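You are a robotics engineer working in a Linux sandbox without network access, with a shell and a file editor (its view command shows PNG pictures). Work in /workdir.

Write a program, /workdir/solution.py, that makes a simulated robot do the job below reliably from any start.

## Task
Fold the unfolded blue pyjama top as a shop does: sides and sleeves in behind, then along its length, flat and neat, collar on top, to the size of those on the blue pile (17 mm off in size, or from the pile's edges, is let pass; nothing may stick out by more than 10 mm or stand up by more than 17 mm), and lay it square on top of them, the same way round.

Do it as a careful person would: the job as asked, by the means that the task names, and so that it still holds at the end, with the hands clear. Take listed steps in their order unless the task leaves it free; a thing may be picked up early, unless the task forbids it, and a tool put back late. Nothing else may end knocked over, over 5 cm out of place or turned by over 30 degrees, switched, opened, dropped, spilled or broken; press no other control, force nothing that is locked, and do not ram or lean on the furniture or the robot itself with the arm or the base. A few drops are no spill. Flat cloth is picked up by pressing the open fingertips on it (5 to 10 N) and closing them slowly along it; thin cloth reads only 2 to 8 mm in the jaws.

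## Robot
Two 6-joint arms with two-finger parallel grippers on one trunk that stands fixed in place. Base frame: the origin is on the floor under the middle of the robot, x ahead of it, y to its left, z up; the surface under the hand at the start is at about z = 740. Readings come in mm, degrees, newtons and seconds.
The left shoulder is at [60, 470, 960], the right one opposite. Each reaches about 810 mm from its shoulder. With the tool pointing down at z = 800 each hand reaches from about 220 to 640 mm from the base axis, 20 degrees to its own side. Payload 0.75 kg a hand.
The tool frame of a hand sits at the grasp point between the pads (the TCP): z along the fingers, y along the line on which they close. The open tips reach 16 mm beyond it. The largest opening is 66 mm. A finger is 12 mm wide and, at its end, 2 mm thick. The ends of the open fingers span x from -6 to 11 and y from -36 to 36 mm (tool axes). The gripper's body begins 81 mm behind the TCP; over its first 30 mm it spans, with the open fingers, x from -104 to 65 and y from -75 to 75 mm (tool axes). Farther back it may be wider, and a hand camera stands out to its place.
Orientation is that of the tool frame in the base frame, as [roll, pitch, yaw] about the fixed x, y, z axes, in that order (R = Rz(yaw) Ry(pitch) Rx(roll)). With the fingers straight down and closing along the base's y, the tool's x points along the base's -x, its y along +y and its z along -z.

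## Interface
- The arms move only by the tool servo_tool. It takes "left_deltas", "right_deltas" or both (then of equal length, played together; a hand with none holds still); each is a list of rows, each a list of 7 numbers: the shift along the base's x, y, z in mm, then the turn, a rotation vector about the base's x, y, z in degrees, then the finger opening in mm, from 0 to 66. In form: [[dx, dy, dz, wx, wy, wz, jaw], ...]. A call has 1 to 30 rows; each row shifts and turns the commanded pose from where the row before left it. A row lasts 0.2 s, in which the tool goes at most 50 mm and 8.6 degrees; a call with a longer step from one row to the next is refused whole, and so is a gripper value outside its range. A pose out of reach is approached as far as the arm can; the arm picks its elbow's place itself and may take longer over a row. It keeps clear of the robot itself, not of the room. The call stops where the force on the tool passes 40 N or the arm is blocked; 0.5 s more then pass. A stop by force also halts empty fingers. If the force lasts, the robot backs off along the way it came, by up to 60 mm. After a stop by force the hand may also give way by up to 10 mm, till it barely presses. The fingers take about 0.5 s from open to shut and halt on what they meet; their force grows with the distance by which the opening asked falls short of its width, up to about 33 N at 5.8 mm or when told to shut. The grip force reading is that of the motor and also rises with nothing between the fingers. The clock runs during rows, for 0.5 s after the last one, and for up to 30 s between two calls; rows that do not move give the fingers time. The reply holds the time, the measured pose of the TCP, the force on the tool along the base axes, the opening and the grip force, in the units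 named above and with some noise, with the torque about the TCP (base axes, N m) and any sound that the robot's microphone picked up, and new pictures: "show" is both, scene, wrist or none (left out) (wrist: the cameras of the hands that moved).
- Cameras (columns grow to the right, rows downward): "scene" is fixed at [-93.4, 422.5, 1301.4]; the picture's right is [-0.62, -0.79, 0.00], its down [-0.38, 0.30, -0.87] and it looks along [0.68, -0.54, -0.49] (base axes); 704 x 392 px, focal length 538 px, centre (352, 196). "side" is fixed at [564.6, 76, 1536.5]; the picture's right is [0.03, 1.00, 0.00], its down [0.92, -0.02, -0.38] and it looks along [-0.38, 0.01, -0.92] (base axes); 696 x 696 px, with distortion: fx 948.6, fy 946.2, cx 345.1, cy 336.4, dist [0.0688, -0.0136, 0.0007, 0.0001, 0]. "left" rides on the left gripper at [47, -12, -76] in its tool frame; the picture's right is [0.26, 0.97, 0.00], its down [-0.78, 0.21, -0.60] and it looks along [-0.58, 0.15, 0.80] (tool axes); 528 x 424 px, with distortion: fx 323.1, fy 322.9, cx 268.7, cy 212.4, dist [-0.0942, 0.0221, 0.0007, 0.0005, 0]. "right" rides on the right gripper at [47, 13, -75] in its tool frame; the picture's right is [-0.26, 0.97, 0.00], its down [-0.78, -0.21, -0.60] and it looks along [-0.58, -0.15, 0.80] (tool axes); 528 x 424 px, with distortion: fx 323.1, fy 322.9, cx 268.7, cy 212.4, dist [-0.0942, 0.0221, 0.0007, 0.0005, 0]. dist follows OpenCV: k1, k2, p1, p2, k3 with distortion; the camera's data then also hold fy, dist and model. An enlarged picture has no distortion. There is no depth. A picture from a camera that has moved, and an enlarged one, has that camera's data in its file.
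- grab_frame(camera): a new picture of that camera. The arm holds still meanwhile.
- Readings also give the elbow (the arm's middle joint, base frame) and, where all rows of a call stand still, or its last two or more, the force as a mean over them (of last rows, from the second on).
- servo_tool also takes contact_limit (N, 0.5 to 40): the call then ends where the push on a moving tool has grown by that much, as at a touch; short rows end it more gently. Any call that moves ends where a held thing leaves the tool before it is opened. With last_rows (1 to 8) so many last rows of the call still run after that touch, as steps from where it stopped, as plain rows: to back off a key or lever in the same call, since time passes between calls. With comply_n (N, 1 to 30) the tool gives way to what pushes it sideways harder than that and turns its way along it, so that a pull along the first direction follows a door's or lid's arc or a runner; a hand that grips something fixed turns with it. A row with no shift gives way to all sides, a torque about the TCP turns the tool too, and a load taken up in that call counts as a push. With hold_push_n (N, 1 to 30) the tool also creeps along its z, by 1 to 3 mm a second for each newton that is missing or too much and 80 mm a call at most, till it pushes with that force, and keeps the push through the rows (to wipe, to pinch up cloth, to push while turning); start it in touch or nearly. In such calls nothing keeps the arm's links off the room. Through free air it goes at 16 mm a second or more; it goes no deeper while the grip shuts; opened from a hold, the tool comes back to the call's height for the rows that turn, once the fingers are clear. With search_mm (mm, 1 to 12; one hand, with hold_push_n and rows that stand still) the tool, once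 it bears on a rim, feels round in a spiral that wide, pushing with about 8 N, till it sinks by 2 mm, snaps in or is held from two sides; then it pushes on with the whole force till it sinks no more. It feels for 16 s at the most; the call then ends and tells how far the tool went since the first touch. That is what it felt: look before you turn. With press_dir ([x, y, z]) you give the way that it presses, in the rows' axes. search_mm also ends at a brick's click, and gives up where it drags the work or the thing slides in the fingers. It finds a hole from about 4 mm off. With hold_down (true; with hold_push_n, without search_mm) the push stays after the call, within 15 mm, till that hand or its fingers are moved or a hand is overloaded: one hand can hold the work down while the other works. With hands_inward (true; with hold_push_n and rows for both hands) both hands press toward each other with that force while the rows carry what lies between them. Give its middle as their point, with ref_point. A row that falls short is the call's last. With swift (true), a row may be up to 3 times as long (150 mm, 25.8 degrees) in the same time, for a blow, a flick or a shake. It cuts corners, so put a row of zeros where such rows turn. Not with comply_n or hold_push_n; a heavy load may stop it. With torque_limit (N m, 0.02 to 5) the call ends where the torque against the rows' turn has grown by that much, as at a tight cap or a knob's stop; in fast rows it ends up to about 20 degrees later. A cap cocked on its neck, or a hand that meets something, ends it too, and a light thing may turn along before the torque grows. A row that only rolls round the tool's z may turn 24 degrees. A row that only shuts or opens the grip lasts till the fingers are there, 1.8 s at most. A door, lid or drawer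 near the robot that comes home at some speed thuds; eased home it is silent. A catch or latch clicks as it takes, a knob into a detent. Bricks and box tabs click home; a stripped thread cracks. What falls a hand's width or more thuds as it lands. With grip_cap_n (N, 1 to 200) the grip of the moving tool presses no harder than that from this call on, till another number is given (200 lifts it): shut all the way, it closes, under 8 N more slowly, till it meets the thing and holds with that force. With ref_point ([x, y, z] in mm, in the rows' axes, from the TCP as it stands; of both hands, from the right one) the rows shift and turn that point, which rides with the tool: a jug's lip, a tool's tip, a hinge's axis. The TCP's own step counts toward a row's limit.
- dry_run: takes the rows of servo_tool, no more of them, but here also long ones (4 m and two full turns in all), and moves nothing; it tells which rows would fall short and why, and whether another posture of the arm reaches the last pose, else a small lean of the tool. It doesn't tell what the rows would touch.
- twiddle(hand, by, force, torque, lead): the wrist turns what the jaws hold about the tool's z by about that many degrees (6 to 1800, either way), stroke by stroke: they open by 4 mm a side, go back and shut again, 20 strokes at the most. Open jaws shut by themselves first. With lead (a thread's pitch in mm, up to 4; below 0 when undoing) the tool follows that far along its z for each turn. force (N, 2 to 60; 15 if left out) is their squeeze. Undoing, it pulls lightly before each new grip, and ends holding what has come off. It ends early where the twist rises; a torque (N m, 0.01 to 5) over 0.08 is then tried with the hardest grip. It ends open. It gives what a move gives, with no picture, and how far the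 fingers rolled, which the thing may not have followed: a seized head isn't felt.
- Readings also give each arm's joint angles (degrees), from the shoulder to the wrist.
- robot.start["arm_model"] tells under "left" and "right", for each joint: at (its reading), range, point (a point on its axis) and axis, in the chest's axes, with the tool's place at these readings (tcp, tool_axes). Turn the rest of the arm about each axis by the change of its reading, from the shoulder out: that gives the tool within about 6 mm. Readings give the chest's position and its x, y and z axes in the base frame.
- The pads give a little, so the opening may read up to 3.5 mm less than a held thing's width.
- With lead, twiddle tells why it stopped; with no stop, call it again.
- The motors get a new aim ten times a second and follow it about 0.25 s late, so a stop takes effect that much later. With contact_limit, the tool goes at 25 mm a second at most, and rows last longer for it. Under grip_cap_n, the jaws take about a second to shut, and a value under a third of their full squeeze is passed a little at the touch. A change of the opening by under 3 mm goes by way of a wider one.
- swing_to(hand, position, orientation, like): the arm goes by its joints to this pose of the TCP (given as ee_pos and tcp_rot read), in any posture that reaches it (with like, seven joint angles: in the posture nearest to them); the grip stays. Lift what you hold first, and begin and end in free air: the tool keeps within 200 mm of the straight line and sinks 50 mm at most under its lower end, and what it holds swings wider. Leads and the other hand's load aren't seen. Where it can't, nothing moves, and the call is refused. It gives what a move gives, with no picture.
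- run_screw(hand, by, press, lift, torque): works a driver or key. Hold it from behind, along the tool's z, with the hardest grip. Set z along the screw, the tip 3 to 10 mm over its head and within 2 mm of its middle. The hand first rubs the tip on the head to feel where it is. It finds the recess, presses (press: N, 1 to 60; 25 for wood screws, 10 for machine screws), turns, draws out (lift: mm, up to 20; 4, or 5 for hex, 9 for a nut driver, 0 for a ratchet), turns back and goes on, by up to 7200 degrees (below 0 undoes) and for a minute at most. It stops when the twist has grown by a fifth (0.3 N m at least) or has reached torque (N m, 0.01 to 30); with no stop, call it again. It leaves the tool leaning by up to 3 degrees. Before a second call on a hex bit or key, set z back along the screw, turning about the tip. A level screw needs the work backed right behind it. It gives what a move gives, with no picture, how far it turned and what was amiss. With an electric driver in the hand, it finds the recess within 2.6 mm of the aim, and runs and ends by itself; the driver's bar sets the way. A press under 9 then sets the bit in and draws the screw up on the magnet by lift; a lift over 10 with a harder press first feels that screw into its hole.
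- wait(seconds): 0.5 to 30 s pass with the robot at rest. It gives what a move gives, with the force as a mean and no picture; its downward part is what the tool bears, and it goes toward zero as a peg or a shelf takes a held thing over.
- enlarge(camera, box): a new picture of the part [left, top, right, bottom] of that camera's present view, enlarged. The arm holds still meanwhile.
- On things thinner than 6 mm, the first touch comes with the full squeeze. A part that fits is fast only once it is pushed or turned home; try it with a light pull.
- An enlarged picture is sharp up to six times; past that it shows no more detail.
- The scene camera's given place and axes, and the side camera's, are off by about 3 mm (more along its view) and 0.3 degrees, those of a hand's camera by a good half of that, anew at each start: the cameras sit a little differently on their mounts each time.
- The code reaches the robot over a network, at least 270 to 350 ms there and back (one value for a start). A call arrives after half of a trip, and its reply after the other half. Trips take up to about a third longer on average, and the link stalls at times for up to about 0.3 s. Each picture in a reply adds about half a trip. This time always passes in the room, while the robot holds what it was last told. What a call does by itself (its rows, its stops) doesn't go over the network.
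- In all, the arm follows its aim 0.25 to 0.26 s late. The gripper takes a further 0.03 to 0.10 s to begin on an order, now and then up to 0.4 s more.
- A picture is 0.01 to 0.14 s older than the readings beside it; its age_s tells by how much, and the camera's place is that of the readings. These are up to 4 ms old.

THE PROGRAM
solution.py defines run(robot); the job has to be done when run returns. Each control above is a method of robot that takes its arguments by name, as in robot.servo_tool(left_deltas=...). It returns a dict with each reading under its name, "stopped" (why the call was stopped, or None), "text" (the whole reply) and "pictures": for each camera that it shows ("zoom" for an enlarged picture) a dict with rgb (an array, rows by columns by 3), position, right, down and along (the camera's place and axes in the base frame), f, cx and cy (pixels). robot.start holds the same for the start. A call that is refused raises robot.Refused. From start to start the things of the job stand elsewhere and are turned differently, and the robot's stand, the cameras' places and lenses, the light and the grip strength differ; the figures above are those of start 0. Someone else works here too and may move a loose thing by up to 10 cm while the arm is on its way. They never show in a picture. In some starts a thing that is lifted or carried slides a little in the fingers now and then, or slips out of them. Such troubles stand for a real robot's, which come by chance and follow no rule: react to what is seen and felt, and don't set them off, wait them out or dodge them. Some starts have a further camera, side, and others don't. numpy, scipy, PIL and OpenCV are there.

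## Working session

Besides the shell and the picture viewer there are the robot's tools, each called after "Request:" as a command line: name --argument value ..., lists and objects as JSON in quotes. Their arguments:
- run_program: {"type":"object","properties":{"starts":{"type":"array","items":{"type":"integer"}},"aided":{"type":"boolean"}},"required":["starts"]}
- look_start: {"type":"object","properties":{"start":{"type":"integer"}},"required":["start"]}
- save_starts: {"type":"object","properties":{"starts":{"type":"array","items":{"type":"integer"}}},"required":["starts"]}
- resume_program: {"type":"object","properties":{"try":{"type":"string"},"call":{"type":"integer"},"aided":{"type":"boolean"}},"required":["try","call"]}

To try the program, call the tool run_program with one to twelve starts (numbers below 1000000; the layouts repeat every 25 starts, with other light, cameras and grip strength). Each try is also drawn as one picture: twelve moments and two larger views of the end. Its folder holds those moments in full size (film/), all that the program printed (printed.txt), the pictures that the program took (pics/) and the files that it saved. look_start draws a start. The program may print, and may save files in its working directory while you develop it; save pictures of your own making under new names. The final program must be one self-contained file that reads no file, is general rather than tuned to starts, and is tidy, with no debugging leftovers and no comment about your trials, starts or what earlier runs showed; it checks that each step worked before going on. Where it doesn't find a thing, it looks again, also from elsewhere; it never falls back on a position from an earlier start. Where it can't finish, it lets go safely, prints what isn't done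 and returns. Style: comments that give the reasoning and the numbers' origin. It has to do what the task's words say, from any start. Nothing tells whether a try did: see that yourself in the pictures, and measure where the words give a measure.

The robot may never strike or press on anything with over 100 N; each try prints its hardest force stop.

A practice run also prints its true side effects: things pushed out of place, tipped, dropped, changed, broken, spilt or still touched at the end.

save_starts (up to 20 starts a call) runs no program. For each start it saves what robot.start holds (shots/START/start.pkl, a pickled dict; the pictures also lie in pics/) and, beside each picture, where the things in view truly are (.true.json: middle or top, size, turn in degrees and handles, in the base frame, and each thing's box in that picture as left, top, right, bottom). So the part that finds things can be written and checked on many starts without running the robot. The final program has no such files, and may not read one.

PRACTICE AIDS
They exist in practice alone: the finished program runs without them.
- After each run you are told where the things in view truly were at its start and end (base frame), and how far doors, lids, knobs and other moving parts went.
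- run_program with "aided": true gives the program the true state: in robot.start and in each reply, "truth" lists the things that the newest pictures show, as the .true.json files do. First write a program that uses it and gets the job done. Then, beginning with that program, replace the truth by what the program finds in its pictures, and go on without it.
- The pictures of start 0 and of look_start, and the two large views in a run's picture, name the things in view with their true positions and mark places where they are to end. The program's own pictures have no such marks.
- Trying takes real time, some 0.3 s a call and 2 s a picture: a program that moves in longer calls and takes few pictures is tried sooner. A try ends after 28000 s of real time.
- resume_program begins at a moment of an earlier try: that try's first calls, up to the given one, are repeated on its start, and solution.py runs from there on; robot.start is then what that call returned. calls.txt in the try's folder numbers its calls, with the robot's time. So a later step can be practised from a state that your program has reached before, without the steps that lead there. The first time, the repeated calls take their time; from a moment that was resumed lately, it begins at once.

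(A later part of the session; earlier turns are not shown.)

```bash
cd /workdir && sed -n 420,820p solution.py
```

```text
    if ignore is not None:
        cv2.fillPoly(plan, [np.round((ignore[:, :2] - grid[0, 0, :2]) / cell)[:, ::-1].astype(np.int32)], 0.0)
    plan, middle = np.pad(plan, reach), (outline.max(axis=0) + outline.min(axis=0)) / 2
    best = (-np.inf, None)
    for angle in turns:
        origin = -place_points(middle, [0, 0, angle])[:2]
        corners = place_points(outline, [*origin, angle])[:, 1::-1] / cell + reach
        shape = cv2.fillPoly(np.zeros((2 * reach + 1,) * 2, np.float32), [np.round(corners).astype(np.int32)], 1.0)
        score = cv2.matchTemplate(plan, 2 * shape - cv2.erode(shape, band) - cv2.dilate(shape, band), cv2.TM_CCORR)
        row, column = np.unravel_index(score.argmax(), score.shape)
        if score[row, column] > best[0]:
            best = (score[row, column], np.r_[grid[row, column, :2] + origin, angle])
    return best[1]


def marks_along(outline):
    """Points every 5 mm or so along an anticlockwise outline, and the outward direction at each."""
    marks, normals = [], []
    for start, end in zip(outline, np.roll(outline, -1, axis=0)):
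        count, normal = int(np.linalg.norm(end - start) / 5.0) + 1, np.cross(end - start, UP)
        marks.append(np.linspace(start, end, count, endpoint=False))
        normals.append(np.tile(normal / np.linalg.norm(normal), (count, 1)))
    return np.vstack(marks), np.vstack(normals)


def coverage(outline, matched):
    """The share of an outline's length along which edge points were found."""
    if len(matched) == 0:
        return 0.0
    marks = marks_along(outline)[0]
    return float((np.linalg.norm(marks[:, None, :2] - matched, axis=2).min(axis=1) < 8.0).mean())


MOVED = 0.15        # misplaced() is next to nothing for a flat thing in its place, and a sixth once it is 20 mm off


def misplaced(eyes, views, outline):
    """The share of the probes in view, 12 mm inside and outside an outline, that show table for cloth or cloth for table."""
    marks, normals = marks_along(outline + eyes.table * UP)
    votes = eyes.plan(views, np.stack([marks - 12.0 * normals, marks + 12.0 * normals])) * [[1], [-1]]
    return float((votes < -0.5).sum() / max(20, (np.abs(votes) > 0.5).sum()))


ROLL_HEIGHT = 11.0      # a fold rolls to about twice this height, and is widest half-way up


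def shoulder_line(half_width):
    """How far from the hem the shoulder's edge lies at this distance from the middle."""
    return float(np.interp(half_width, HALF_TOP[7:4:-1, 1], HALF_TOP[7:4:-1, 0]))


def strip_outline(numbers):
    """The top with its sides folded in: x, y, turn, then the half-widths at hem, middle and shoulder, left and right."""
    halves = []
    for side, (hem, middle, shoulder) in ((1, numbers[3:6]), (-1, numbers[6:9])):
        half = np.array([(0, hem - 30, FLAT_HEIGHT), (0, hem, ROLL_HEIGHT), (-200, middle, ROLL_HEIGHT),
                         (shoulder_line(shoulder), shoulder, ROLL_HEIGHT)]
                        + [(u, v, FLAT_HEIGHT) for u, v in HALF_TOP[7:]])
        halves.append(half * [1, side, 1])
    return place_points(np.vstack([halves[0], halves[1][-2::-1]]), numbers)


def lower_outline(numbers):
    """The hem's end of that strip: x, y, turn, and the half-widths at the hem and 170 mm from it."""
    half = np.array([(0, numbers[3] - 30, FLAT_HEIGHT), (0, numbers[3], ROLL_HEIGHT), (-170, numbers[4], ROLL_HEIGHT)])
    return place_points(np.vstack([half, half[::-1] * [1, -1, 1]]), numbers)


def packet_outline(numbers, base=0.0):
    """A folded top, its collar toward +x: x, y and turn of its middle, length and width."""
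    end, side = numbers[3] / 2, numbers[4] / 2
    tip = HALF_TOP[:, 0].min()
    half = np.array([(end + tip - u, v, 14.0) for u, v in HALF_TOP[:6:-1]]
                    + [(end + tip - shoulder_line(side), side, 18.0), (-end + 12, side, 18.0), (-end, side - 25, 16.0)])
    return place_points(np.vstack([half, half[:0:-1] * [1, -1, 1]]) + base * UP, numbers)


def collar_outline(numbers):
    """The collar's end of a folded top, which lies on the table: x, y and turn of the neckline's middle, half-width."""
    neck, side = HALF_TOP[-1, 0], numbers[3]
    half = np.array([(neck - u, v, 5.0) for u, v in HALF_TOP[:6:-1]]
                    + [(neck - shoulder_line(side), side, 8.0), (-32, side, 12.0)])
    return place_points(np.vstack([half, half[:0:-1] * [1, -1, 1]]), numbers)


FOLDED = np.array([229.0, 189.0])       # length and width of the tops on the pile
PILE_HEIGHT = 42.0                      # two of them
# The left half of a top on the pile, seen from above: neckline, collar, shoulder, side and fold.
HALF_FOLDED = np.array([(96, 0), (99, 28), (108, 51), (97, 61), (88, 88), (-98, 88), (-109, 72), (-114, 35)], float)


def pile_outline(numbers):
    """numbers: x, y and turn of the upper top, its collar toward +x, and by how many percent it is larger."""
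    whole = np.vstack([HALF_FOLDED, HALF_FOLDED[:0:-1] * [1, -1]]) * (1 + numbers[3] / 100.0)
    return place_points(np.c_[whole, np.full(len(whole), PILE_HEIGHT - 8.0)], numbers)


# ---------------------------------------------------------------- moving

class Rig:
    """The robot with its two arms and its eyes."""

    def __init__(self, robot):
        self.robot = robot
        self.left, self.right = Arm("left", robot.start), Arm("right", robot.start)
        self.arms = [self.left, self.right]
        self.eyes = Eyes(robot.start, {arm.name: arm for arm in self.arms})

    def take(self, reply):
        if "left_joint angles" in reply:
            for arm in self.arms:
                arm.read(reply)
        return self.eyes.views(reply)

    def grab(self, *cameras):
        return [view for camera in cameras if camera in self.eyes.cameras
                for view in self.take(self.robot.grab_frame(camera=camera))]

    @staticmethod
    def paths(ways, pace):
        """One pose a row through each arm's waypoints (tip, axes, jaw); the arms pass them together."""
        paths = {arm: [] for arm in ways}
        now = {arm: (*arm.aim, arm.jaw) for arm in ways}
        for k in range(max(len(way) for way in ways.values())):
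            goals = {arm: way[min(k, len(way) - 1)] for arm, way in ways.items()}
            goals = {arm: (tip, arm.within_reach(tip, axes), jaw) for arm, (tip, axes, jaw) in goals.items()}
            spins = {arm: turn_of(goals[arm][1] @ now[arm][1].T) for arm in ways}
            count = int(np.ceil(max(max(np.linalg.norm(goals[arm][0] - now[arm][0]) / pace,
                                        np.linalg.norm(spins[arm]) / 7.0, 1.0) for arm in ways) - 0.05))
            for arm, (tip, _, jaw) in goals.items():
                tip0, axes0, jaw0 = now[arm]
                paths[arm] += [(tip0 + (tip - tip0) * s, turn(spins[arm] * s) @ axes0, jaw)
                               for s in np.arange(1, count + 1) / count]
            now = goals
        return paths

    @staticmethod
    def check(reply, arms):
        if reply["stopped"]:
            for arm in arms:
                arm.reset_command()
            raise Stopped("a move was stopped: " + reply["stopped"])

    def move(self, ways, pace=42.0, show="none", rest=0, gain=0.5):
        """Go through the waypoints at pace mm a row, rest for some rows, and give the views asked for."""
        swift = pace > 50.0
        paths = {arm: path + path[-1:] * rest for arm, path in self.paths(ways, pace).items()}
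        rows = {arm: arm.rows(path, 3.0 if swift else 1.0) for arm, path in paths.items()}
        count = len(next(iter(rows.values())))
        for first in range(0, count, 30):
            reply = self.robot.servo_tool(show=show if first + 30 >= count else "none", swift=swift,
                                          **{arm.name + "_deltas": r[first:first + 30] for arm, r in rows.items()})
            views = self.take(reply)
            self.check(reply, ways)
        for arm in ways if gain else ():
            arm.learn(gain)
        return views

    def press(self, paths, force):
        """Follow paths of (tip, axes, jaw), one pose a row, while the tools press down with this force.

        Only the steps from each path's first pose on count, so the hands go on from where they are.
        """
        rows = {}
        for arm, path in paths.items():
            tcps = [tip - TIP * axes[:, 2] for tip, axes, _ in path]
            rows[arm.name + "_deltas"] = [[*(tcps[k] - tcps[k - 1]).tolist(), *turn_of(path[k][1] @ path[k - 1][1].T).tolist(),
                                           float(path[k][2])] for k in range(1, len(path))]
            arm.command = (arm.command[0] + tcps[-1] - tcps[0], path[-1][1] @ path[0][1].T @ arm.command[1])
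            arm.jaw = float(path[-1][2])
        reply = self.robot.servo_tool(hold_push_n=force, press_dir=[0, 0, -1], show="none", **rows)
        self.take(reply)
        self.check(reply, paths)
        for arm, path in paths.items():
            # The robot has sunk the command by itself: some 1.5 mm for each newton, the joints being soft.
            arm.drag[1], arm.unsure = 1.0, True
            arm.command[0][2] = arm.forward(arm.joints + arm.lead(arm.joints))[0][2] - 1.5 * force
            arm.aim = arm.pose()


# ---------------------------------------------------------------- hands on cloth

HOLDING = 1.2       # mm in the jaws: a pinched sleeve reads 2 to 3, the folded top 6 to 10; a mere rim would slip


class Pinch:
    """A grip on an edge: the inner finger holds the cloth down at a spot while the outer one scoops the edge up."""

    def __init__(self, spot, outward, axes, width, more_lean=0.0):
        self.spot, self.outward, self.axes, self.width, self.more_lean = spot, outward, axes, width, more_lean

    def at(self, shut=0.0, height=0.0):
        """The hand's (tip, axes, jaw), this share of the way shut, with the lower fingertip this high over the spot."""
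        axes = turn(shut * self.more_lean * np.cross(UP, self.outward)) @ self.axes
        jaw, across = self.width * (1 - shut), axes[:, 1] * np.sign(axes[:, 1] @ self.outward)
        return self.spot + (jaw / 2 + 1) * across * [1, 1, -1] + height * UP, axes, jaw


def hover(rig, pinches, heights):
    """Come over the spots by stages, each of which takes out more of the arms' error; gives the hands' views."""
    for height in heights:
        views = rig.move({arm: [pinch.at(0, height)] for arm, pinch in pinches.items()},
                         show="wrist" if height == heights[-1] else "none", rest=1, gain=0.8)
    return views


def close_on(rig, pinches, force, steps):
    """Press the open fingertips down and shut them slowly, the hands moving so that the inner finger stays put."""
    rig.move({arm: [pinch.at(0, 6)] for arm, pinch in pinches.items()}, pace=15, rest=1, gain=0)
    # The push must be complete before the fingers shut, as the tool then sinks no farther: that takes 2 s.
    misses = {arm: (arm.pose()[0] - pinch.at()[0]) * [0.8, 0.8, 0] for arm, pinch in pinches.items()}
    if max(np.linalg.norm(miss) for miss in misses.values()) > 20:
        raise Stopped("a hand did not get to the cloth")
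    rig.press({arm: [(pinch.at()[0] + misses[arm], pinch.axes, pinch.width)] + [pinch.at()] * 10
               for arm, pinch in pinches.items()}, force)
    rig.press({arm: [pinch.at(shut) for shut in np.linspace(0, 1, steps + 1)] for arm, pinch in pinches.items()}, force)
    late = [arm for arm in pinches if arm.gap > 15]     # a gripper is slow to begin now and then
    if late:
        rig.press({arm: [pinches[arm].at(1)] * 5 for arm in late}, force)


def grip(rig, pinches, force, least_gap, steps=4):
    """Pinch from hovering. Gives the pinches that caught less than least_gap; those hands have let go and risen."""
    try:
        close_on(rig, pinches, force, steps)
        failed = {arm: pinch for arm, pinch in pinches.items() if not least_gap <= arm.gap <= 18.0}
        if failed:      # opening on the table, the way it shut, smooths the edge; opened in the air, it may stay on a finger
            rig.press({arm: [pinch.at(shut) for shut in np.r_[np.linspace(1, 0, steps + 1), 0, 0]]
                       for arm, pinch in failed.items()}, 4.0)
    except Stopped:
        failed = dict(pinches)
    if failed:
        rig.move({arm: [pinch.at(0, 10)] for arm, pinch in failed.items()}, pace=15, rest=1, gain=0)
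        rig.move({arm: [pinch.at(0, 55)] for arm, pinch in failed.items()}, rest=1)
    return failed


def clear_hands(rig):
    """Lower whatever is held till it lies, open, and lift the hands off it."""
    low = rig.eyes.table + PILE_HEIGHT + 15     # clear of the pile, and too low for anything to fall
    for arm in rig.arms:
        arm.aim = arm.pose()
    holding = [arm for arm in rig.arms if arm.jaw == 0 and arm.gap >= HOLDING]
    if holding:
        rig.move({arm: [(np.minimum(arm.aim[0], [np.inf, np.inf, low]), arm.aim[1], 0.0)] for arm in holding}, pace=25, gain=0)
    rig.move({arm: [(*arm.aim, 40.0)] for arm in rig.arms}, rest=3, gain=0)
    rig.move({arm: [(np.maximum(arm.aim[0], [-np.inf, -np.inf, low + 100]), arm.aim[1], 40.0)] for arm in rig.arms}, pace=25)


def slide(rig, pose, goal, spot, outline=None, spread=2.0, lean=0.0):
    """Slide cloth over the table from one pose to another, under the shut fingertips of both hands.

    The fingertips press on the spot (u, v) of the cloth's own frame and on its mirror image, and part
    by a little so that the cloth between them stays smooth; near together, the wrists must lean apart.
    With an outline, the hands look first; if the cloth is no longer there, they leave it alone and give False.
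    """
    pose = np.array(pose[:3])
    shift = np.r_[goal[:2] - pose[:2], wrap(goal[2] - pose[2])]

    def tip(arm, share, height=0.0):
        return place_points([spot[0], arm.side * (spot[1] + spread * share), rig.eyes.table + height], pose + shift * share)

    # Far out, the wrists lean straight back: leaning sideways, they would near what stands beside the top.
    axes = {arm: arm.within_reach(tip(arm, 1), arm.within_reach(tip(arm, 0), tool(0, lean, -arm.side * 90), 0.0), 0.0)
            for arm in rig.arms}
    views = rig.move({arm: [(tip(arm, 0, 70), axes[arm], 0.0)] for arm in rig.arms}, rest=1, gain=0.8,
                     show="none" if outline is None else "both")
    if outline is not None and misplaced(rig.eyes, views, outline) > MOVED:
        return False
    rig.move({arm: [(tip(arm, 0, 10), axes[arm], 0.0)] for arm in rig.arms}, pace=30, rest=1)
    count = min(int(max(np.linalg.norm(tip(arm, 1) - tip(arm, 0)) for arm in rig.arms) / 14) + 2, 24)
    # Six rows at rest let the push grow; 4 N is enough to take both layers along.
    rig.press({arm: [(tip(arm, share), axes[arm], 0.0) for share in np.r_[np.zeros(6), np.linspace(0, 1, count + 1)]]
               for arm in rig.arms}, 4.0)
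    rig.move({arm: [(arm.aim[0] + 60 * UP, axes[arm], 0.0)] for arm in rig.arms}, rest=1)
    return True


# ---------------------------------------------------------------- looking round

def lookout(arm, x=330.0, y=190.0, z=1020.0):
    """A pose from which the hand's camera sees the middle of the table, with the hand well clear of it."""
    return np.array([x, arm.side * y, z]), tool(-arm.side * 35, 10, -arm.side * 90), WIDE_OPEN


def survey(rig, *place):
    return rig.move({arm: [lookout(arm, *place)] for arm in rig.arms}, show="both", rest=1) + rig.grab("side")


def calibrate(rig):
    """Find the top, and with it the errors of arms and cameras: all views must show it in the same place."""
    eyes, views = rig.eyes, rig.eyes.views(rig.robot.start)
    unknown = eyes.errors.copy(), eyes.certainty.copy()
    for aside in (-25.0, -110.0, 60.0):     # the middle of the table first, then either side of it
        # Poses that differ in height and turn tell the joints' errors apart.
        for x, y, z, yaw, lean in ((270, 140, 1150, 15, 0), (330, 160, 860, 50, 0), (430, 160, 900, 20, -15)):
            views += rig.move({arm: [(np.array([x, arm.side * y + aside, z]), tool(-arm.side * yaw, lean), WIDE_OPEN)]
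                               for arm in rig.arms}, show="wrist", rest=1)
        guess = search(eyes, views, top_outline(np.zeros(5)))
        top, matched = eyes.fit(views, top_outline, [*guess, 0, 0], [50, 50, 10, 0.4, 0.4],
                                gates=(60, 60, 45, 30, 20, 12, 8, 5, 4, 3, 3), calibrate=True)
        top[2], outline = wrap(top[2]), top_outline(top)
        if coverage(outline, matched) > 0.7 and max(misplaced(eyes, [view], outline) for view in views) < MOVED:
            for arm in rig.arms:
                arm.aim = arm.pose()
            return top
        eyes.errors, eyes.certainty = unknown[0].copy(), unknown[1].copy()
        views = rig.grab("scene", "side")
    raise Trouble("no unfolded blue top was found")


def locate(rig, outline, guess, spread, ignore, what, views=None):
    """Fit an outline near a guess. Where it isn't there, search the table for it, then look again from higher up."""
    for place in ((), (270.0, 150.0, 1140.0)):
        views = views or survey(rig, *place)
        for searching in (False, True):
            start = np.array(guess, float)
            if searching:
                start[:3] = search(rig.eyes, views, outline(np.r_[0, 0, 0, start[3:]]), ignore,
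                                   start[2] + np.arange(-45, 46, 5))
            numbers, matched = rig.eyes.fit(views, outline, start, spread, gates=(40, 28, 18, 12, 8, 5, 4))
            if coverage(outline(numbers), matched) > 0.55 and misplaced(rig.eyes, views, outline(numbers)) < MOVED:
                return numbers, views
        views = None
    raise Trouble(what + " is not to be seen lying flat")


def look_down_on(rig, arm, pose):
    """From 380 mm up, leaned so that the camera looks straight down past the fingers."""
    yaw = np.clip(pose[2], -40.0, 40.0)
    return rig.move({arm: [(place_points([-10, -20 * arm.side, 1120], [*pose[:2], yaw]), tool(yaw, -17, yaw), WIDE_OPEN)]},
                    show="wrist", rest=1)


def find_pile(rig, ignore, guess=None):
    """The pile's pose. It is sought at the guess, then at either side of the table; ignore is the loose top's outline."""
    places = [] if guess is None else [guess]
    places += [np.array([x, side * y, 0.0]) for side in (1, -1) for x, y in ((350.0, 400.0), (420.0, 300.0))]
    closer_looks = 2
    while places:
        place = places.pop(0)
        arm = rig.left if place[1] > 0 else rig.right
        views = look_down_on(rig, arm, place)
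        rough, fits = search(rig.eyes, views, pile_outline(np.zeros(4)), ignore), []
        for about in (0, 180):      # only the collar's outline tells which way round it lies
            pile, matched = rig.eyes.fit(views, pile_outline, [*(rough + [0, 0, about]), 0], [20, 20, 8, 3],
                                         gates=(25, 15, 10, 6, 4, 3, 2.5))
            pile[2] = wrap(pile[2])
            fits.append((coverage(pile_outline(pile), matched), pile))
        (other, _), (share, pile) = sorted(fits, key=lambda fit: fit[0])
        if share > 0.72 and share - other > 0.04:       # the collar's tips are about a tenth of the outline
            return pile
        if share > 0.35 and closer_looks:
            places.insert(0, pile)
            closer_looks -= 1
    raise Trouble("the blue pile was not found")


# ---------------------------------------------------------------- laying the top out

HEM_X = 702.0       # with the hem here, the shoulders can be lifted and drawn back without nearing the robot's stand
SLEEVE_TIP = (-337.0, 260.0)        # the cuff's outer corner in HALF_TOP


def working_place(top, pile):
    """Where the top is folded: straight ahead, 25 to 50 mm toward the free side, its sleeve 43 mm clear of the pile."""
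    side, slope = np.sign(pile[1]), np.radians(pile[2])
    pile_edge = abs(pile[1]) - FOLDED[1] / 2 / np.cos(slope) + side * np.tan(slope) * (HEM_X + SLEEVE_TIP[0] - pile[0])
    aside = min(np.clip(side * place_points([-175, 0], top)[1], -50, -25), pile_edge - SLEEVE_TIP[1] - 43)
    return np.array([max(HEM_X, top[0] + 5), side * aside, top[2] - np.clip(top[2], -30, 30), *top[3:]])


def find_top(rig, guess, pile):
    return locate(rig, top_outline, guess, [15, 15, 4, 0.01, 0.01], pile_outline(pile), "the unfolded top")


def square_up(rig, top, pile):
    """Bring the flat top to its working place. Gives its pose there.

    Cloth that is pushed rucks up ahead of the finger, so the top is only ever drawn: forward by its
    middle, which turns and shifts it, and then 8 mm more from near the hem, which smooths it. One
    that lies too far out for that is first drawn back by its shoulders.
    """
    for _ in range(4):
        if top[0] + 115 * abs(np.sin(np.radians(top[2]))) > HEM_X + 20:
            goal = top - [top[0] - HEM_X + 50, 0, top[2] / 2, 0, 0]
            slide(rig, top, goal, (-370, 115), top_outline(top))
            top = find_top(rig, goal, pile)[0]
        goal = working_place(top, pile)
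        slid = slide(rig, top, goal, (-175, 115), top_outline(top))
        top, views = find_top(rig, goal, pile)
        if not slid:
            continue
        lower_sides = np.isin(np.arange(21), (0, 19, 20))       # the hem and the seams that rise from it
        hem_end = rig.eyes.fit(views, top_outline, top, [10, 10, 3, 0.01, 0.01], use=lower_sides)[0]
        goal[0] = max(goal[0], top[0]) + 8
        slide(rig, hem_end, goal, (-80, 138), top_outline(top))
        top = find_top(rig, goal, pile)[0]
        if top[0] > HEM_X - 10 and abs(place_points([-175, 0], top)[1] - goal[1]) < 20 and abs(top[2]) < 5:
            return top
    raise Trouble("the top could not be laid straight")
```

```bash
cd /workdir && sed -n 820,1182p solution.py
```

```text
    raise Trouble("the top could not be laid straight")


# ---------------------------------------------------------------- folding the sides in

SLEEVE_BITE = 26.0      # deep enough for the outer finger to scoop up both layers of the cuff
FOLD_V = 90.0           # the fold line: half the pile's width, less what the roll bulges beyond it
FOLD_DU = -26.0         # the cuff is laid this much nearer the collar, which draws the side in down to the hem


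def sleeve_pinch(rig, arm, top, tip):
    spot = place_points([tip[0], arm.side * (tip[1] - SLEEVE_BITE), rig.eyes.table], top)
    # Where the reach demands a lean, it is straight ahead, so that both fingertips meet the table.
    return Pinch(spot, heading(top[2] + arm.side * 90), arm.within_reach(spot, tool(top[2]), top[2]), SLEEVE_BITE + 14)


def aim_at_sleeves(rig, top):
    """Hover over both cuffs. Gives the pinches, or None if the top has gone from under the hands."""
    views = hover(rig, {arm: sleeve_pinch(rig, arm, top, SLEEVE_TIP) for arm in rig.arms}, (90, 40))
    if misplaced(rig.eyes, views, top_outline(top)) > MOVED:
        return None
    pinches, sides = {}, np.arange(21)
    for arm in rig.arms:    # seen from so near, the sleeve's place is free of what is left of the arm's errors
        sleeve = sides < 6 if arm.side > 0 else (sides >= 14) & (sides < 20)
        near = rig.eyes.fit([view for view in views if view.arm is arm], top_outline, top, [4, 4, 1, 0.01, 0.01],
                            gates=(15, 10, 6, 4), use=sleeve)[0]
        pinches[arm] = sleeve_pinch(rig, arm, near, SLEEVE_TIP)
    return pinches


def fold_side(rig, arm, top, tip):
    """Take the cuff over the fold line on a flat arc, so that it never lifts the body, and lay it down."""
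    line = FOLD_V - np.interp(tip[1], [170, 230], [18, 0])      # a narrow flap unrolls a little when it is let go
    radius = tip[1] - SLEEVE_BITE - 2 - line

    def on_arc(share):
        angle = np.pi * share
        along = np.interp(share, [0, 0.2, 0.5, 0.8, 1], [0, 1.5, 5, 5, FOLD_DU]) * (tip[1] - FOLD_V) / (SLEEVE_TIP[1] - FOLD_V)
        height = 8 + 10 * share + 0.6 * radius * np.sin(angle) * (1 - 0.3 * abs(np.cos(angle)))
        point = [tip[0] + along, arm.side * (line + radius * np.cos(angle)), rig.eyes.table + height]
        return place_points(point, top), tool(top[2]), 0.0

    try:
        rig.move({arm: [on_arc(share) for share in np.arange(1, 9) / 10]}, pace=40)
        rig.move({arm: [on_arc(0.9), on_arc(1.0)]}, pace=20, rest=1)
    except Stopped:
        pass    # the next look shows where the sleeve has fallen
    (point, axes), onward = arm.aim, heading(top[2] - arm.side * 90)
    # The hand goes on by half the opening, so that the finger on the sleeve's side does not push it back.
    rig.move({arm: [(point + 12 * onward, axes, 30.0)]}, pace=6, rest=1, gain=0)
    rig.move({arm: [(point + 14 * onward + 45 * UP, axes, 30.0), lookout(arm, y=220, z=900)]}, pace=40)


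def left_out(rig, views, top, side):
    """The farthest point (u, v) of what still lies beyond the fold line on this side; None if it is folded in.

    A sleeve that is out comes first, as folding it draws the whole side in. Then comes the side's lower
    part, as near the hem as the arm can work, and last the stretch by the armpit.
    """
    for first, last, allowed in ((-420.0, -260.0, 50), (-150.0, -110.0, 25), (-330.0, -200.0, 25)):
        us, vs = np.meshgrid(np.arange(first, last, 4.0), np.arange(60.0, 284.0, 4.0), indexing="ij")
        plan = rig.eyes.plan(views, place_points(np.dstack([us, side * vs, np.full_like(us, rig.eyes.table + 6)]), top))
        reach = 58.0 + 4.0 * ((plan > 0.5) & (np.cumsum(plan < -0.5, axis=1) == 0)).sum(axis=1)
        if reach.max() > FOLD_V + allowed:
            return float(us[reach > reach.max() - 6, 0].mean()), float(reach.max())
    return None


def find_strip(rig, guess, pile, views=None):
    return locate(rig, strip_outline, [*guess[:3]] + [FOLD_V + 2] * 6, [10, 10, 3] + [15] * 6, pile_outline(pile),
                  "the top with its sides folded", views)[0]


def fold_sides(rig, top, pile):
    """Fold both sides with their sleeves onto the back. Gives the strip that is left."""
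    for _ in range(3):
        top = square_up(rig, top, pile)
        pinches = aim_at_sleeves(rig, top)
        if pinches:
            break
        clear_hands(rig)
        top = find_top(rig, top, pile)[0]
    else:
        raise Trouble("the top did not stay where it was laid")
    tips = {arm: SLEEVE_TIP for arm in sorted(rig.arms, key=lambda arm: arm.side * pile[1])}
    for attempt in range(5):
        if attempt:
            pinches = {arm: sleeve_pinch(rig, arm, top, tip) for arm, tip in tips.items()}
            hover(rig, pinches, (90, 40))
        missed = grip(rig, pinches, 6.0, HOLDING)       # the hand that waits its turn holds the top in place
        for arm, tip in tips.items():
            if arm not in missed:
                fold_side(rig, arm, top, tip)
        views = survey(rig)
        tips = {arm: left_out(rig, views, top, arm.side) for arm in tips}
        # A sleeve that was missed or has slipped is taken again where it now lies. A cuff that seems
        # less than 25 mm out of place is only rucked by the pinch, and is taken just a little deeper.
        tips = {arm: tip if np.linalg.norm(np.subtract(tip, SLEEVE_TIP)) > 25 else np.add(SLEEVE_TIP, [0, -2 - 2 * attempt])
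                for arm, tip in tips.items() if tip}
        if not tips:
            return find_strip(rig, top, pile, views)
    raise Trouble("a side could not be folded in")


# ---------------------------------------------------------------- folding along the length

SHOULDER_BITE = 25.0    # reaches past the shoulder's edge into the side that is folded over it
DRAWN_X = 185.0         # the shoulders are drawn back to here, 60 mm above the front edge of the robot's stand
# The shoulders' way from the hem and their height: low enough that the sleeves cannot swing out from
# under the upper half, and high enough that it does not drag the lower half along.
TURN_WAY = [(-265, 108), (-150, 113), (-46, 104)]
OVERLAP = 33.0          # the collar's tips go this far beyond the hem, which gives the upper half the pile's length
LAY_HEIGHT = 38.0       # of the fingertips as they let go: just over both halves
LAY_SHIFT = -11.5       # away from the pile: carrying shears the upper half toward it by about as much


def shoulder_axes(arm, yaw, pitch, twist):
    """Jaws that close along the strip. The wrists lean apart, or the two hands would meet."""
    return turn(pitch * heading(yaw - 90)) @ tool(yaw + arm.side * (90 - twist), 17, yaw - arm.side * 90)


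def take_shoulders(rig, strip, bite):
    """Pinch both shoulders. Gives where on the strip each hand holds, or None if the strip has gone from under them."""
    holds, empty = {}, rig.arms
    for deeper, least_gap in ((0, 2.0), (6, 2.0), (12, HOLDING)):       # at the last try a thin hold will do
        pinches = {}
        for arm in empty:
            half = strip[5 if arm.side > 0 else 8]
            holds[arm] = np.array([shoulder_line(half) + bite + deeper, arm.side * (half - 15), rig.eyes.table])
            axes = turn(-arm.side * 15 * UP) @ shoulder_axes(arm, strip[2], 6, 0)       # square to the shoulder's slope
            pinches[arm] = Pinch(place_points(holds[arm], strip), heading(strip[2] + 180), axes, bite + deeper + 16)
        views = hover(rig, pinches, (45,) if deeper else (100, 45))
        if not deeper and misplaced(rig.eyes, views, strip_outline(strip)) > MOVED:
            return None
        empty = grip(rig, pinches, 7.0, least_gap)
        if not empty:
            return holds
    raise Trouble("a shoulder could not be picked up")


def find_hem(rig, views, strip):
    """The pose of the hem's end of a strip that has been drawn toward the robot."""
    us = np.arange(-290.0, 20.0, 3.0)
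    plan = rig.eyes.plan(views, place_points([[(u, v, rig.eyes.table + FLAT_HEIGHT) for u in us] for v in (-30, 0, 30)], strip))
    end = us[np.cumsum(plan.sum(axis=0)).argmax()]      # most cloth before it and most table after it
    guess = [*place_points([end, 0.3 * (strip[3] - strip[6])], strip), strip[2], *(strip[3:5] + strip[6:8]) / 2]
    return rig.eyes.fit(views, lower_outline, guess, [6, 8, 2.0, 3, 3], gates=(25, 20, 12, 8, 5, 4), use=np.arange(6) != 2)[0]


def turn_over(rig, strip, holds, side):
    """Lift the held shoulders, draw the hem within reach, and lay the upper half over the lower. Gives the hem's pose."""
    arms, (start, middle, _) = rig.arms, np.mean(list(holds.values()), axis=0)
    span = holds[rig.left][1] - middle

    def at(arm, pose, along, height, pitch, twist, across=0.0, jaw=0.0):
        tip = place_points([along, arm.side * span + across, rig.eyes.table + height], pose)
        return tip, arm.within_reach(tip, shoulder_axes(arm, pose[2], pitch, twist), pose[2] - arm.side * 90), jaw

    # Back and 160 mm up brings the hem some 200 mm nearer, and leaves the sleeves lying on the slope.
    views = rig.move({arm: [(place_points(holds[arm], strip) + 35 * UP, arm.aim[1], 0.0),
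                            at(arm, strip, start - 43, 120, 12, 25, middle),
                            at(arm, strip, DRAWN_X - strip[0], 160, 12, 25, middle)]
                      for arm in arms}, pace=35, show="both", rest=1) + rig.grab("side")
    if min(arm.gap for arm in arms) < HOLDING:
        raise Stopped("a shoulder has slipped")
    hem = find_hem(rig, views, strip)
    lay, end = np.r_[place_points([0, LAY_SHIFT * side], hem), hem[2]], HALF_TOP[:, 0].min() - start + OVERLAP
    # Done briskly, the turn is over before the lower half begins to slide.
    rig.move({arm: [at(arm, lay, *point, pitch, twist) for point, pitch, twist in zip(TURN_WAY, (8, 4, 2), (8, -8, -20))]
              + [at(arm, lay, end - 3, LAY_HEIGHT + 20, 0, -25)] for arm in arms}, pace=140, gain=0.7)
    rig.move({arm: [at(arm, lay, end, LAY_HEIGHT, 0, -25)] for arm in arms}, pace=15, rest=1, gain=0)
    # The hands go on by half the opening; then the open fingers sweep the pinched edge forward till it falls flat.
    rig.move({arm: [at(arm, lay, end + 14, LAY_HEIGHT, 3, -25, arm.side * 6.3, 30.0)] for arm in arms}, pace=6, rest=1, gain=0)
    rig.move({arm: [at(arm, lay, end + 14 + 42 * share, LAY_HEIGHT - 3, 3 + 10 * share, -25, arm.side * 6.3, 30.0)
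                    for share in (0.2, 1.0)] for arm in arms}, pace=10, gain=0)
    # The hands come back before they turn, so that they swing clear of what stands beside the top.
    rig.move({arm: [(arm.aim[0] + step, arm.aim[1], 30.0) for step in ([0, 0, 70], [-170, arm.side * 25, 130])]
              for arm in arms}, pace=30)
    return hem


def find_packet(rig, guess, pile):
    return locate(rig, packet_outline, [*guess[:3], *FOLDED], [25, 10, 4, 20, 15], pile_outline(pile), "the folded top")


def straighten(rig, hem, pile):
    """Look at the folded top. If it is short or askew, slide the shoulders, where they lie on the table beyond the hem."""
    packet, views = find_packet(rig, [*place_points([-80, 0], hem), hem[2]], pile)
    collar = rig.eyes.fit(views, collar_outline, [*place_points([packet[3] / 2 - 17, 0], packet), packet[2], FOLD_V],
                          [15, 15, 6, 5], gates=(25, 15, 10, 7, 5, 4), use=np.arange(11) != 5)[0]
    line = LAY_SHIFT * np.sign(pile[1]) / 2
    beyond, aside = own_points(collar, hem) - [0, line]
    short = FOLDED[0] - packet[3]
    if (abs(aside) < 12 and short < 10) or abs(aside) > 35:     # beyond 35 mm, it is the fit that is off
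        return packet
    goal = np.r_[place_points([beyond + np.clip(short, 3, 18), line], hem), collar[2] - np.degrees(aside / FOLDED[0])]
    slide(rig, collar, goal, (-10, 68), spread=4.0, lean=17)
    return find_packet(rig, packet, pile)[0]


def fold_lengthwise(rig, strip, pile):
    """Fold the strip so that the front of its upper half comes on top. Gives the folded top's pose and size."""
    home = strip.copy()
    for attempt in range(3):
        holds = take_shoulders(rig, strip, SHOULDER_BITE + 6 * attempt)
        try:
            hem = turn_over(rig, strip, holds, np.sign(pile[1])) if holds else None
        except Stopped:
            hem = None
        if hem is not None:
            return straighten(rig, hem, pile)
        clear_hands(rig)
        if not holds:       # the strip has been moved: it is brought back by its upper half, to a little short of its place
            strip = find_strip(rig, strip, pile)
            goal = np.r_[min(strip[0], home[0] - 25), home[1:]]
            slide(rig, strip, goal, (-300, 62), lean=17)
            strip = find_strip(rig, goal, pile)
        # Drawn by its hem, a strip that has slipped or is bent lies flat and straight again.
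        slide(rig, find_hem(rig, survey(rig), strip), home, (-110, 62), lean=17)
        strip = find_strip(rig, home, pile)
    raise Trouble("the shoulders could not be laid over")


# ---------------------------------------------------------------- onto the pile

CARRY_U = -9.0          # the top hangs straight from here, its collar's end being the lighter one
CARRY_BITE = 41.0       # deep enough for the outer finger to get under the lower half as well
# The hand's way, from where the held spot is to lie on the pile, and its height: high enough to lift the
# trailing side off the table, so that it does not push the pile, then down till the top lies stretched.
CARRY_WAY = [(-133, 125), (-73, 145), (-23, 125), (0, 97), (14, 57)]
NEAREST_X = 263.0       # nearer than this over the pile, the hand would meet its own arm's foot
WRIST_ROOM = 650.0      # to the side of the robot's middle; the wall stands at 700
# Where the laid top is patted (toward its collar, toward the held side) and with what opening: first
# on the hump that the pinch leaves, then round the rolled sides, where the layers stand highest.
PATS = [(-20, 68, 30), (-20, 68, 66), (50, 68, 30), (55, -68, 30), (-15, -68, 50), (-80, -68, 25), (-80, 68, 25)]


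def carry_pose(rig, arm, pose, across, height, lean=22.0):
    """The carrying hand over a top with this pose; across counts toward the side that it holds."""
    return (place_points([CARRY_U, arm.side * across, rig.eyes.table + height], pose),
            tool(pose[2], lean, pose[2] - arm.side * 90), 0.0)


def put_down(rig, arm, pose):
    """Lower the held side to this pose, open so that only the outer finger moves, and draw that out from under it."""
    rig.move({arm: [pose]}, pace=25, rest=1, gain=0)
    tip, axes = arm.aim
    outward = heading(angle_of(-pose[1][:, 2]))
    steeper = turn(10 * np.cross(outward, UP)) @ axes
    # The outer finger of the leaning hand sinks as it opens; 5 mm up keeps it off the pile.
    rig.move({arm: [(tip + 18 * outward + 5 * UP, axes, 50.0)]}, pace=10, rest=2, gain=0)
    rig.move({arm: [(tip + 38 * outward + 25 * UP, steeper, 50.0), (tip + 45 * outward + 80 * UP, steeper, 50.0)]}, pace=15)


def take_packet(rig, arm, packet, bite):
    """Pinch the folded top's side through both halves and lift that side.

    Gives how far from the top's middle line the hand holds it, or None if that failed and the hand is free.
    """
    pose = np.r_[place_points([(FOLDED[0] - packet[3]) / 2, 0], packet), packet[2]]     # the fold is what gets lined up
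    across = packet[4] / 2 - bite
    # Leaning in, and more so as it shuts, the outer finger slides under the lower half like a spatula.
    spot, axes, _ = carry_pose(rig, arm, pose, across, 0, lean=16)
    pinch = {arm: Pinch(spot, heading(pose[2] + arm.side * 90), axes, min(bite + 18.5, WIDE_OPEN), more_lean=16)}
    views = hover(rig, pinch, (110, 55))
    if misplaced(rig.eyes, views, packet_outline(packet)) > 2 * MOVED or grip(rig, pinch, 8.0, 5.0, steps=6):
        return None
    views = rig.move({arm: [carry_pose(rig, arm, pose, across - 4, 30, lean=30), carry_pose(rig, arm, pose, across - 26, 80)]},
                     pace=30, rest=1, show="wrist")
    # The jaws cannot tell if the lower half was missed, but then there is still cloth on the table below them.
    us, vs = np.meshgrid(np.arange(8.0, 19.0, 2.0), np.arange(0.0, 15.0, 2.0))
    below = place_points(np.dstack([CARRY_U + us, arm.side * (across + vs), np.full_like(us, rig.eyes.table + 8)]), pose)
    if arm.gap > 3.8 and (rig.eyes.plan(views, below) > 0.5).mean() < 0.5:
        return across - 1.5 * (arm.gap - 8.0)       # the layers are 8 mm thick; any more is cloth that was gathered
    put_down(rig, arm, carry_pose(rig, arm, pose, across + 8, 22, lean=32))
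    return None


def lay_on_pile(rig, arm, pile, held):
    """Draw the held top up over the pile's side and lay it down. False if it had to be left on the table."""
    beside = carry_pose(rig, arm, pile, -165, 75)
    beside[0][0] = max(beside[0][0], 305)       # the fold stays clear of the table's near edge
    views = rig.move({arm: [beside]}, pace=40, gain=0.8, show="wrist")
    if misplaced(rig.eyes, views, pile_outline(pile)) > MOVED or arm.gap < 3.8:
        put_down(rig, arm, (beside[0] - 53 * UP, beside[1], 0.0))
        return False
    # The more the hand leans as it lets go, the flatter the pinched side falls.
    room = (WRIST_ROOM - abs(pile[1]) - held - CARRY_WAY[-1][0]) / arm.HAND
    lean = float(np.clip(np.degrees(np.arcsin(np.clip(room, 0.0, 1.0))), 20, 36))
    way = [carry_pose(rig, arm, pile, held + across, height, 22 + (lean - 22) * share)
           for (across, height), share in zip(CARRY_WAY, (0, 0, 0.3, 0.7, 1))]
    rig.move({arm: way[:1]}, pace=40, gain=0.8)
    rig.move({arm: way[1:-1]}, pace=25, gain=0)
    put_down(rig, arm, way[-1])
    return True


def pat_flat(rig, arm, pile):
    """Press the laid top flat. The pile slides easily, so the fingers go only straight down and up."""
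    for along, across, jaw in PATS:
        spot = place_points([along, arm.side * across, rig.eyes.table + PILE_HEIGHT], pile)
        spot += max(0.0, NEAREST_X - spot[0]) * heading(pile[2])
        above, down = ((spot + height * UP, tool(pile[2] + arm.side * 90), jaw) for height in (62, 9))
        rig.move({arm: [above]}, rest=1)
        try:
            rig.move({arm: [down, down, above]}, pace=15, gain=0)
        except Stopped:
            rig.move({arm: [above]})


def stack(rig, packet, pile):
    """Take the folded top to the pile and lay it on top. Gives the hand that did it, and the pile's pose."""
    arm, other = (rig.left, rig.right) if pile[1] > 0 else (rig.right, rig.left)
    for attempt in range(4):
        rig.move({other: [lookout(other, 280, 300, 1000)]})
        pile = find_pile(rig, packet_outline(packet), pile)
        try:
            held = take_packet(rig, arm, packet, CARRY_BITE + 2 * attempt)
            if held and lay_on_pile(rig, arm, pile, held):
                pat_flat(rig, arm, pile)
                return arm, pile
        except Stopped:
            pass
        clear_hands(rig)
        packet = find_packet(rig, packet, pile)[0]
    raise Trouble("the folded top could not be carried to the pile")


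def inspect(rig, arm, pile):
    """Look down on the pile, with the hands clear, and measure the top that now lies on it."""
    views = look_down_on(rig, arm, pile)
    laid, matched = rig.eyes.fit(views, lambda numbers: packet_outline(numbers, PILE_HEIGHT), [*pile[:3], *FOLDED],
                                 [20, 20, 5, 15, 15], gates=(30, 20, 12, 8, 5))
    outline = packet_outline(laid, PILE_HEIGHT)
    if coverage(outline, matched) < 0.55 or misplaced(rig.eyes, views, outline) > MOVED / 2:
        raise Trouble("the top does not lie neatly on the pile")
    corners = own_points(outline, pile)
    edges = np.abs(np.r_[corners.max(axis=0), -corners.min(axis=0)] - np.tile(FOLDED, 2) / 2).max()
    report = f"it measures {laid[3]:.0f} by {laid[4]:.0f} mm, its edges within {edges:.0f} mm of the pile's"
    if max(edges, *np.abs(laid[3:] - FOLDED)) > 17:     # what the task lets pass
        raise Trouble(report)
    return report


def run(robot):
    rig = Rig(robot)
    undone = ["folding the sides in", "folding along the length", "laying the top square on the pile"]
    try:
        top = calibrate(rig)
        pile = find_pile(rig, top_outline(top))
        strip = fold_sides(rig, top, pile)
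        undone.pop(0)
        packet = fold_lengthwise(rig, strip, pile)
        undone.pop(0)
        print(f"The folded top lies on the pile: {inspect(rig, *stack(rig, packet, pile))}.")
    except (Trouble, robot.Refused) as trouble:
        print(f"Not done: {'; '.join(undone)} ({trouble}).")
        for _ in range(2):      # after a stop the robot backs off, so a second try goes through
            try:
                clear_hands(rig)
                break
            except (Stopped, robot.Refused):
                continue
```

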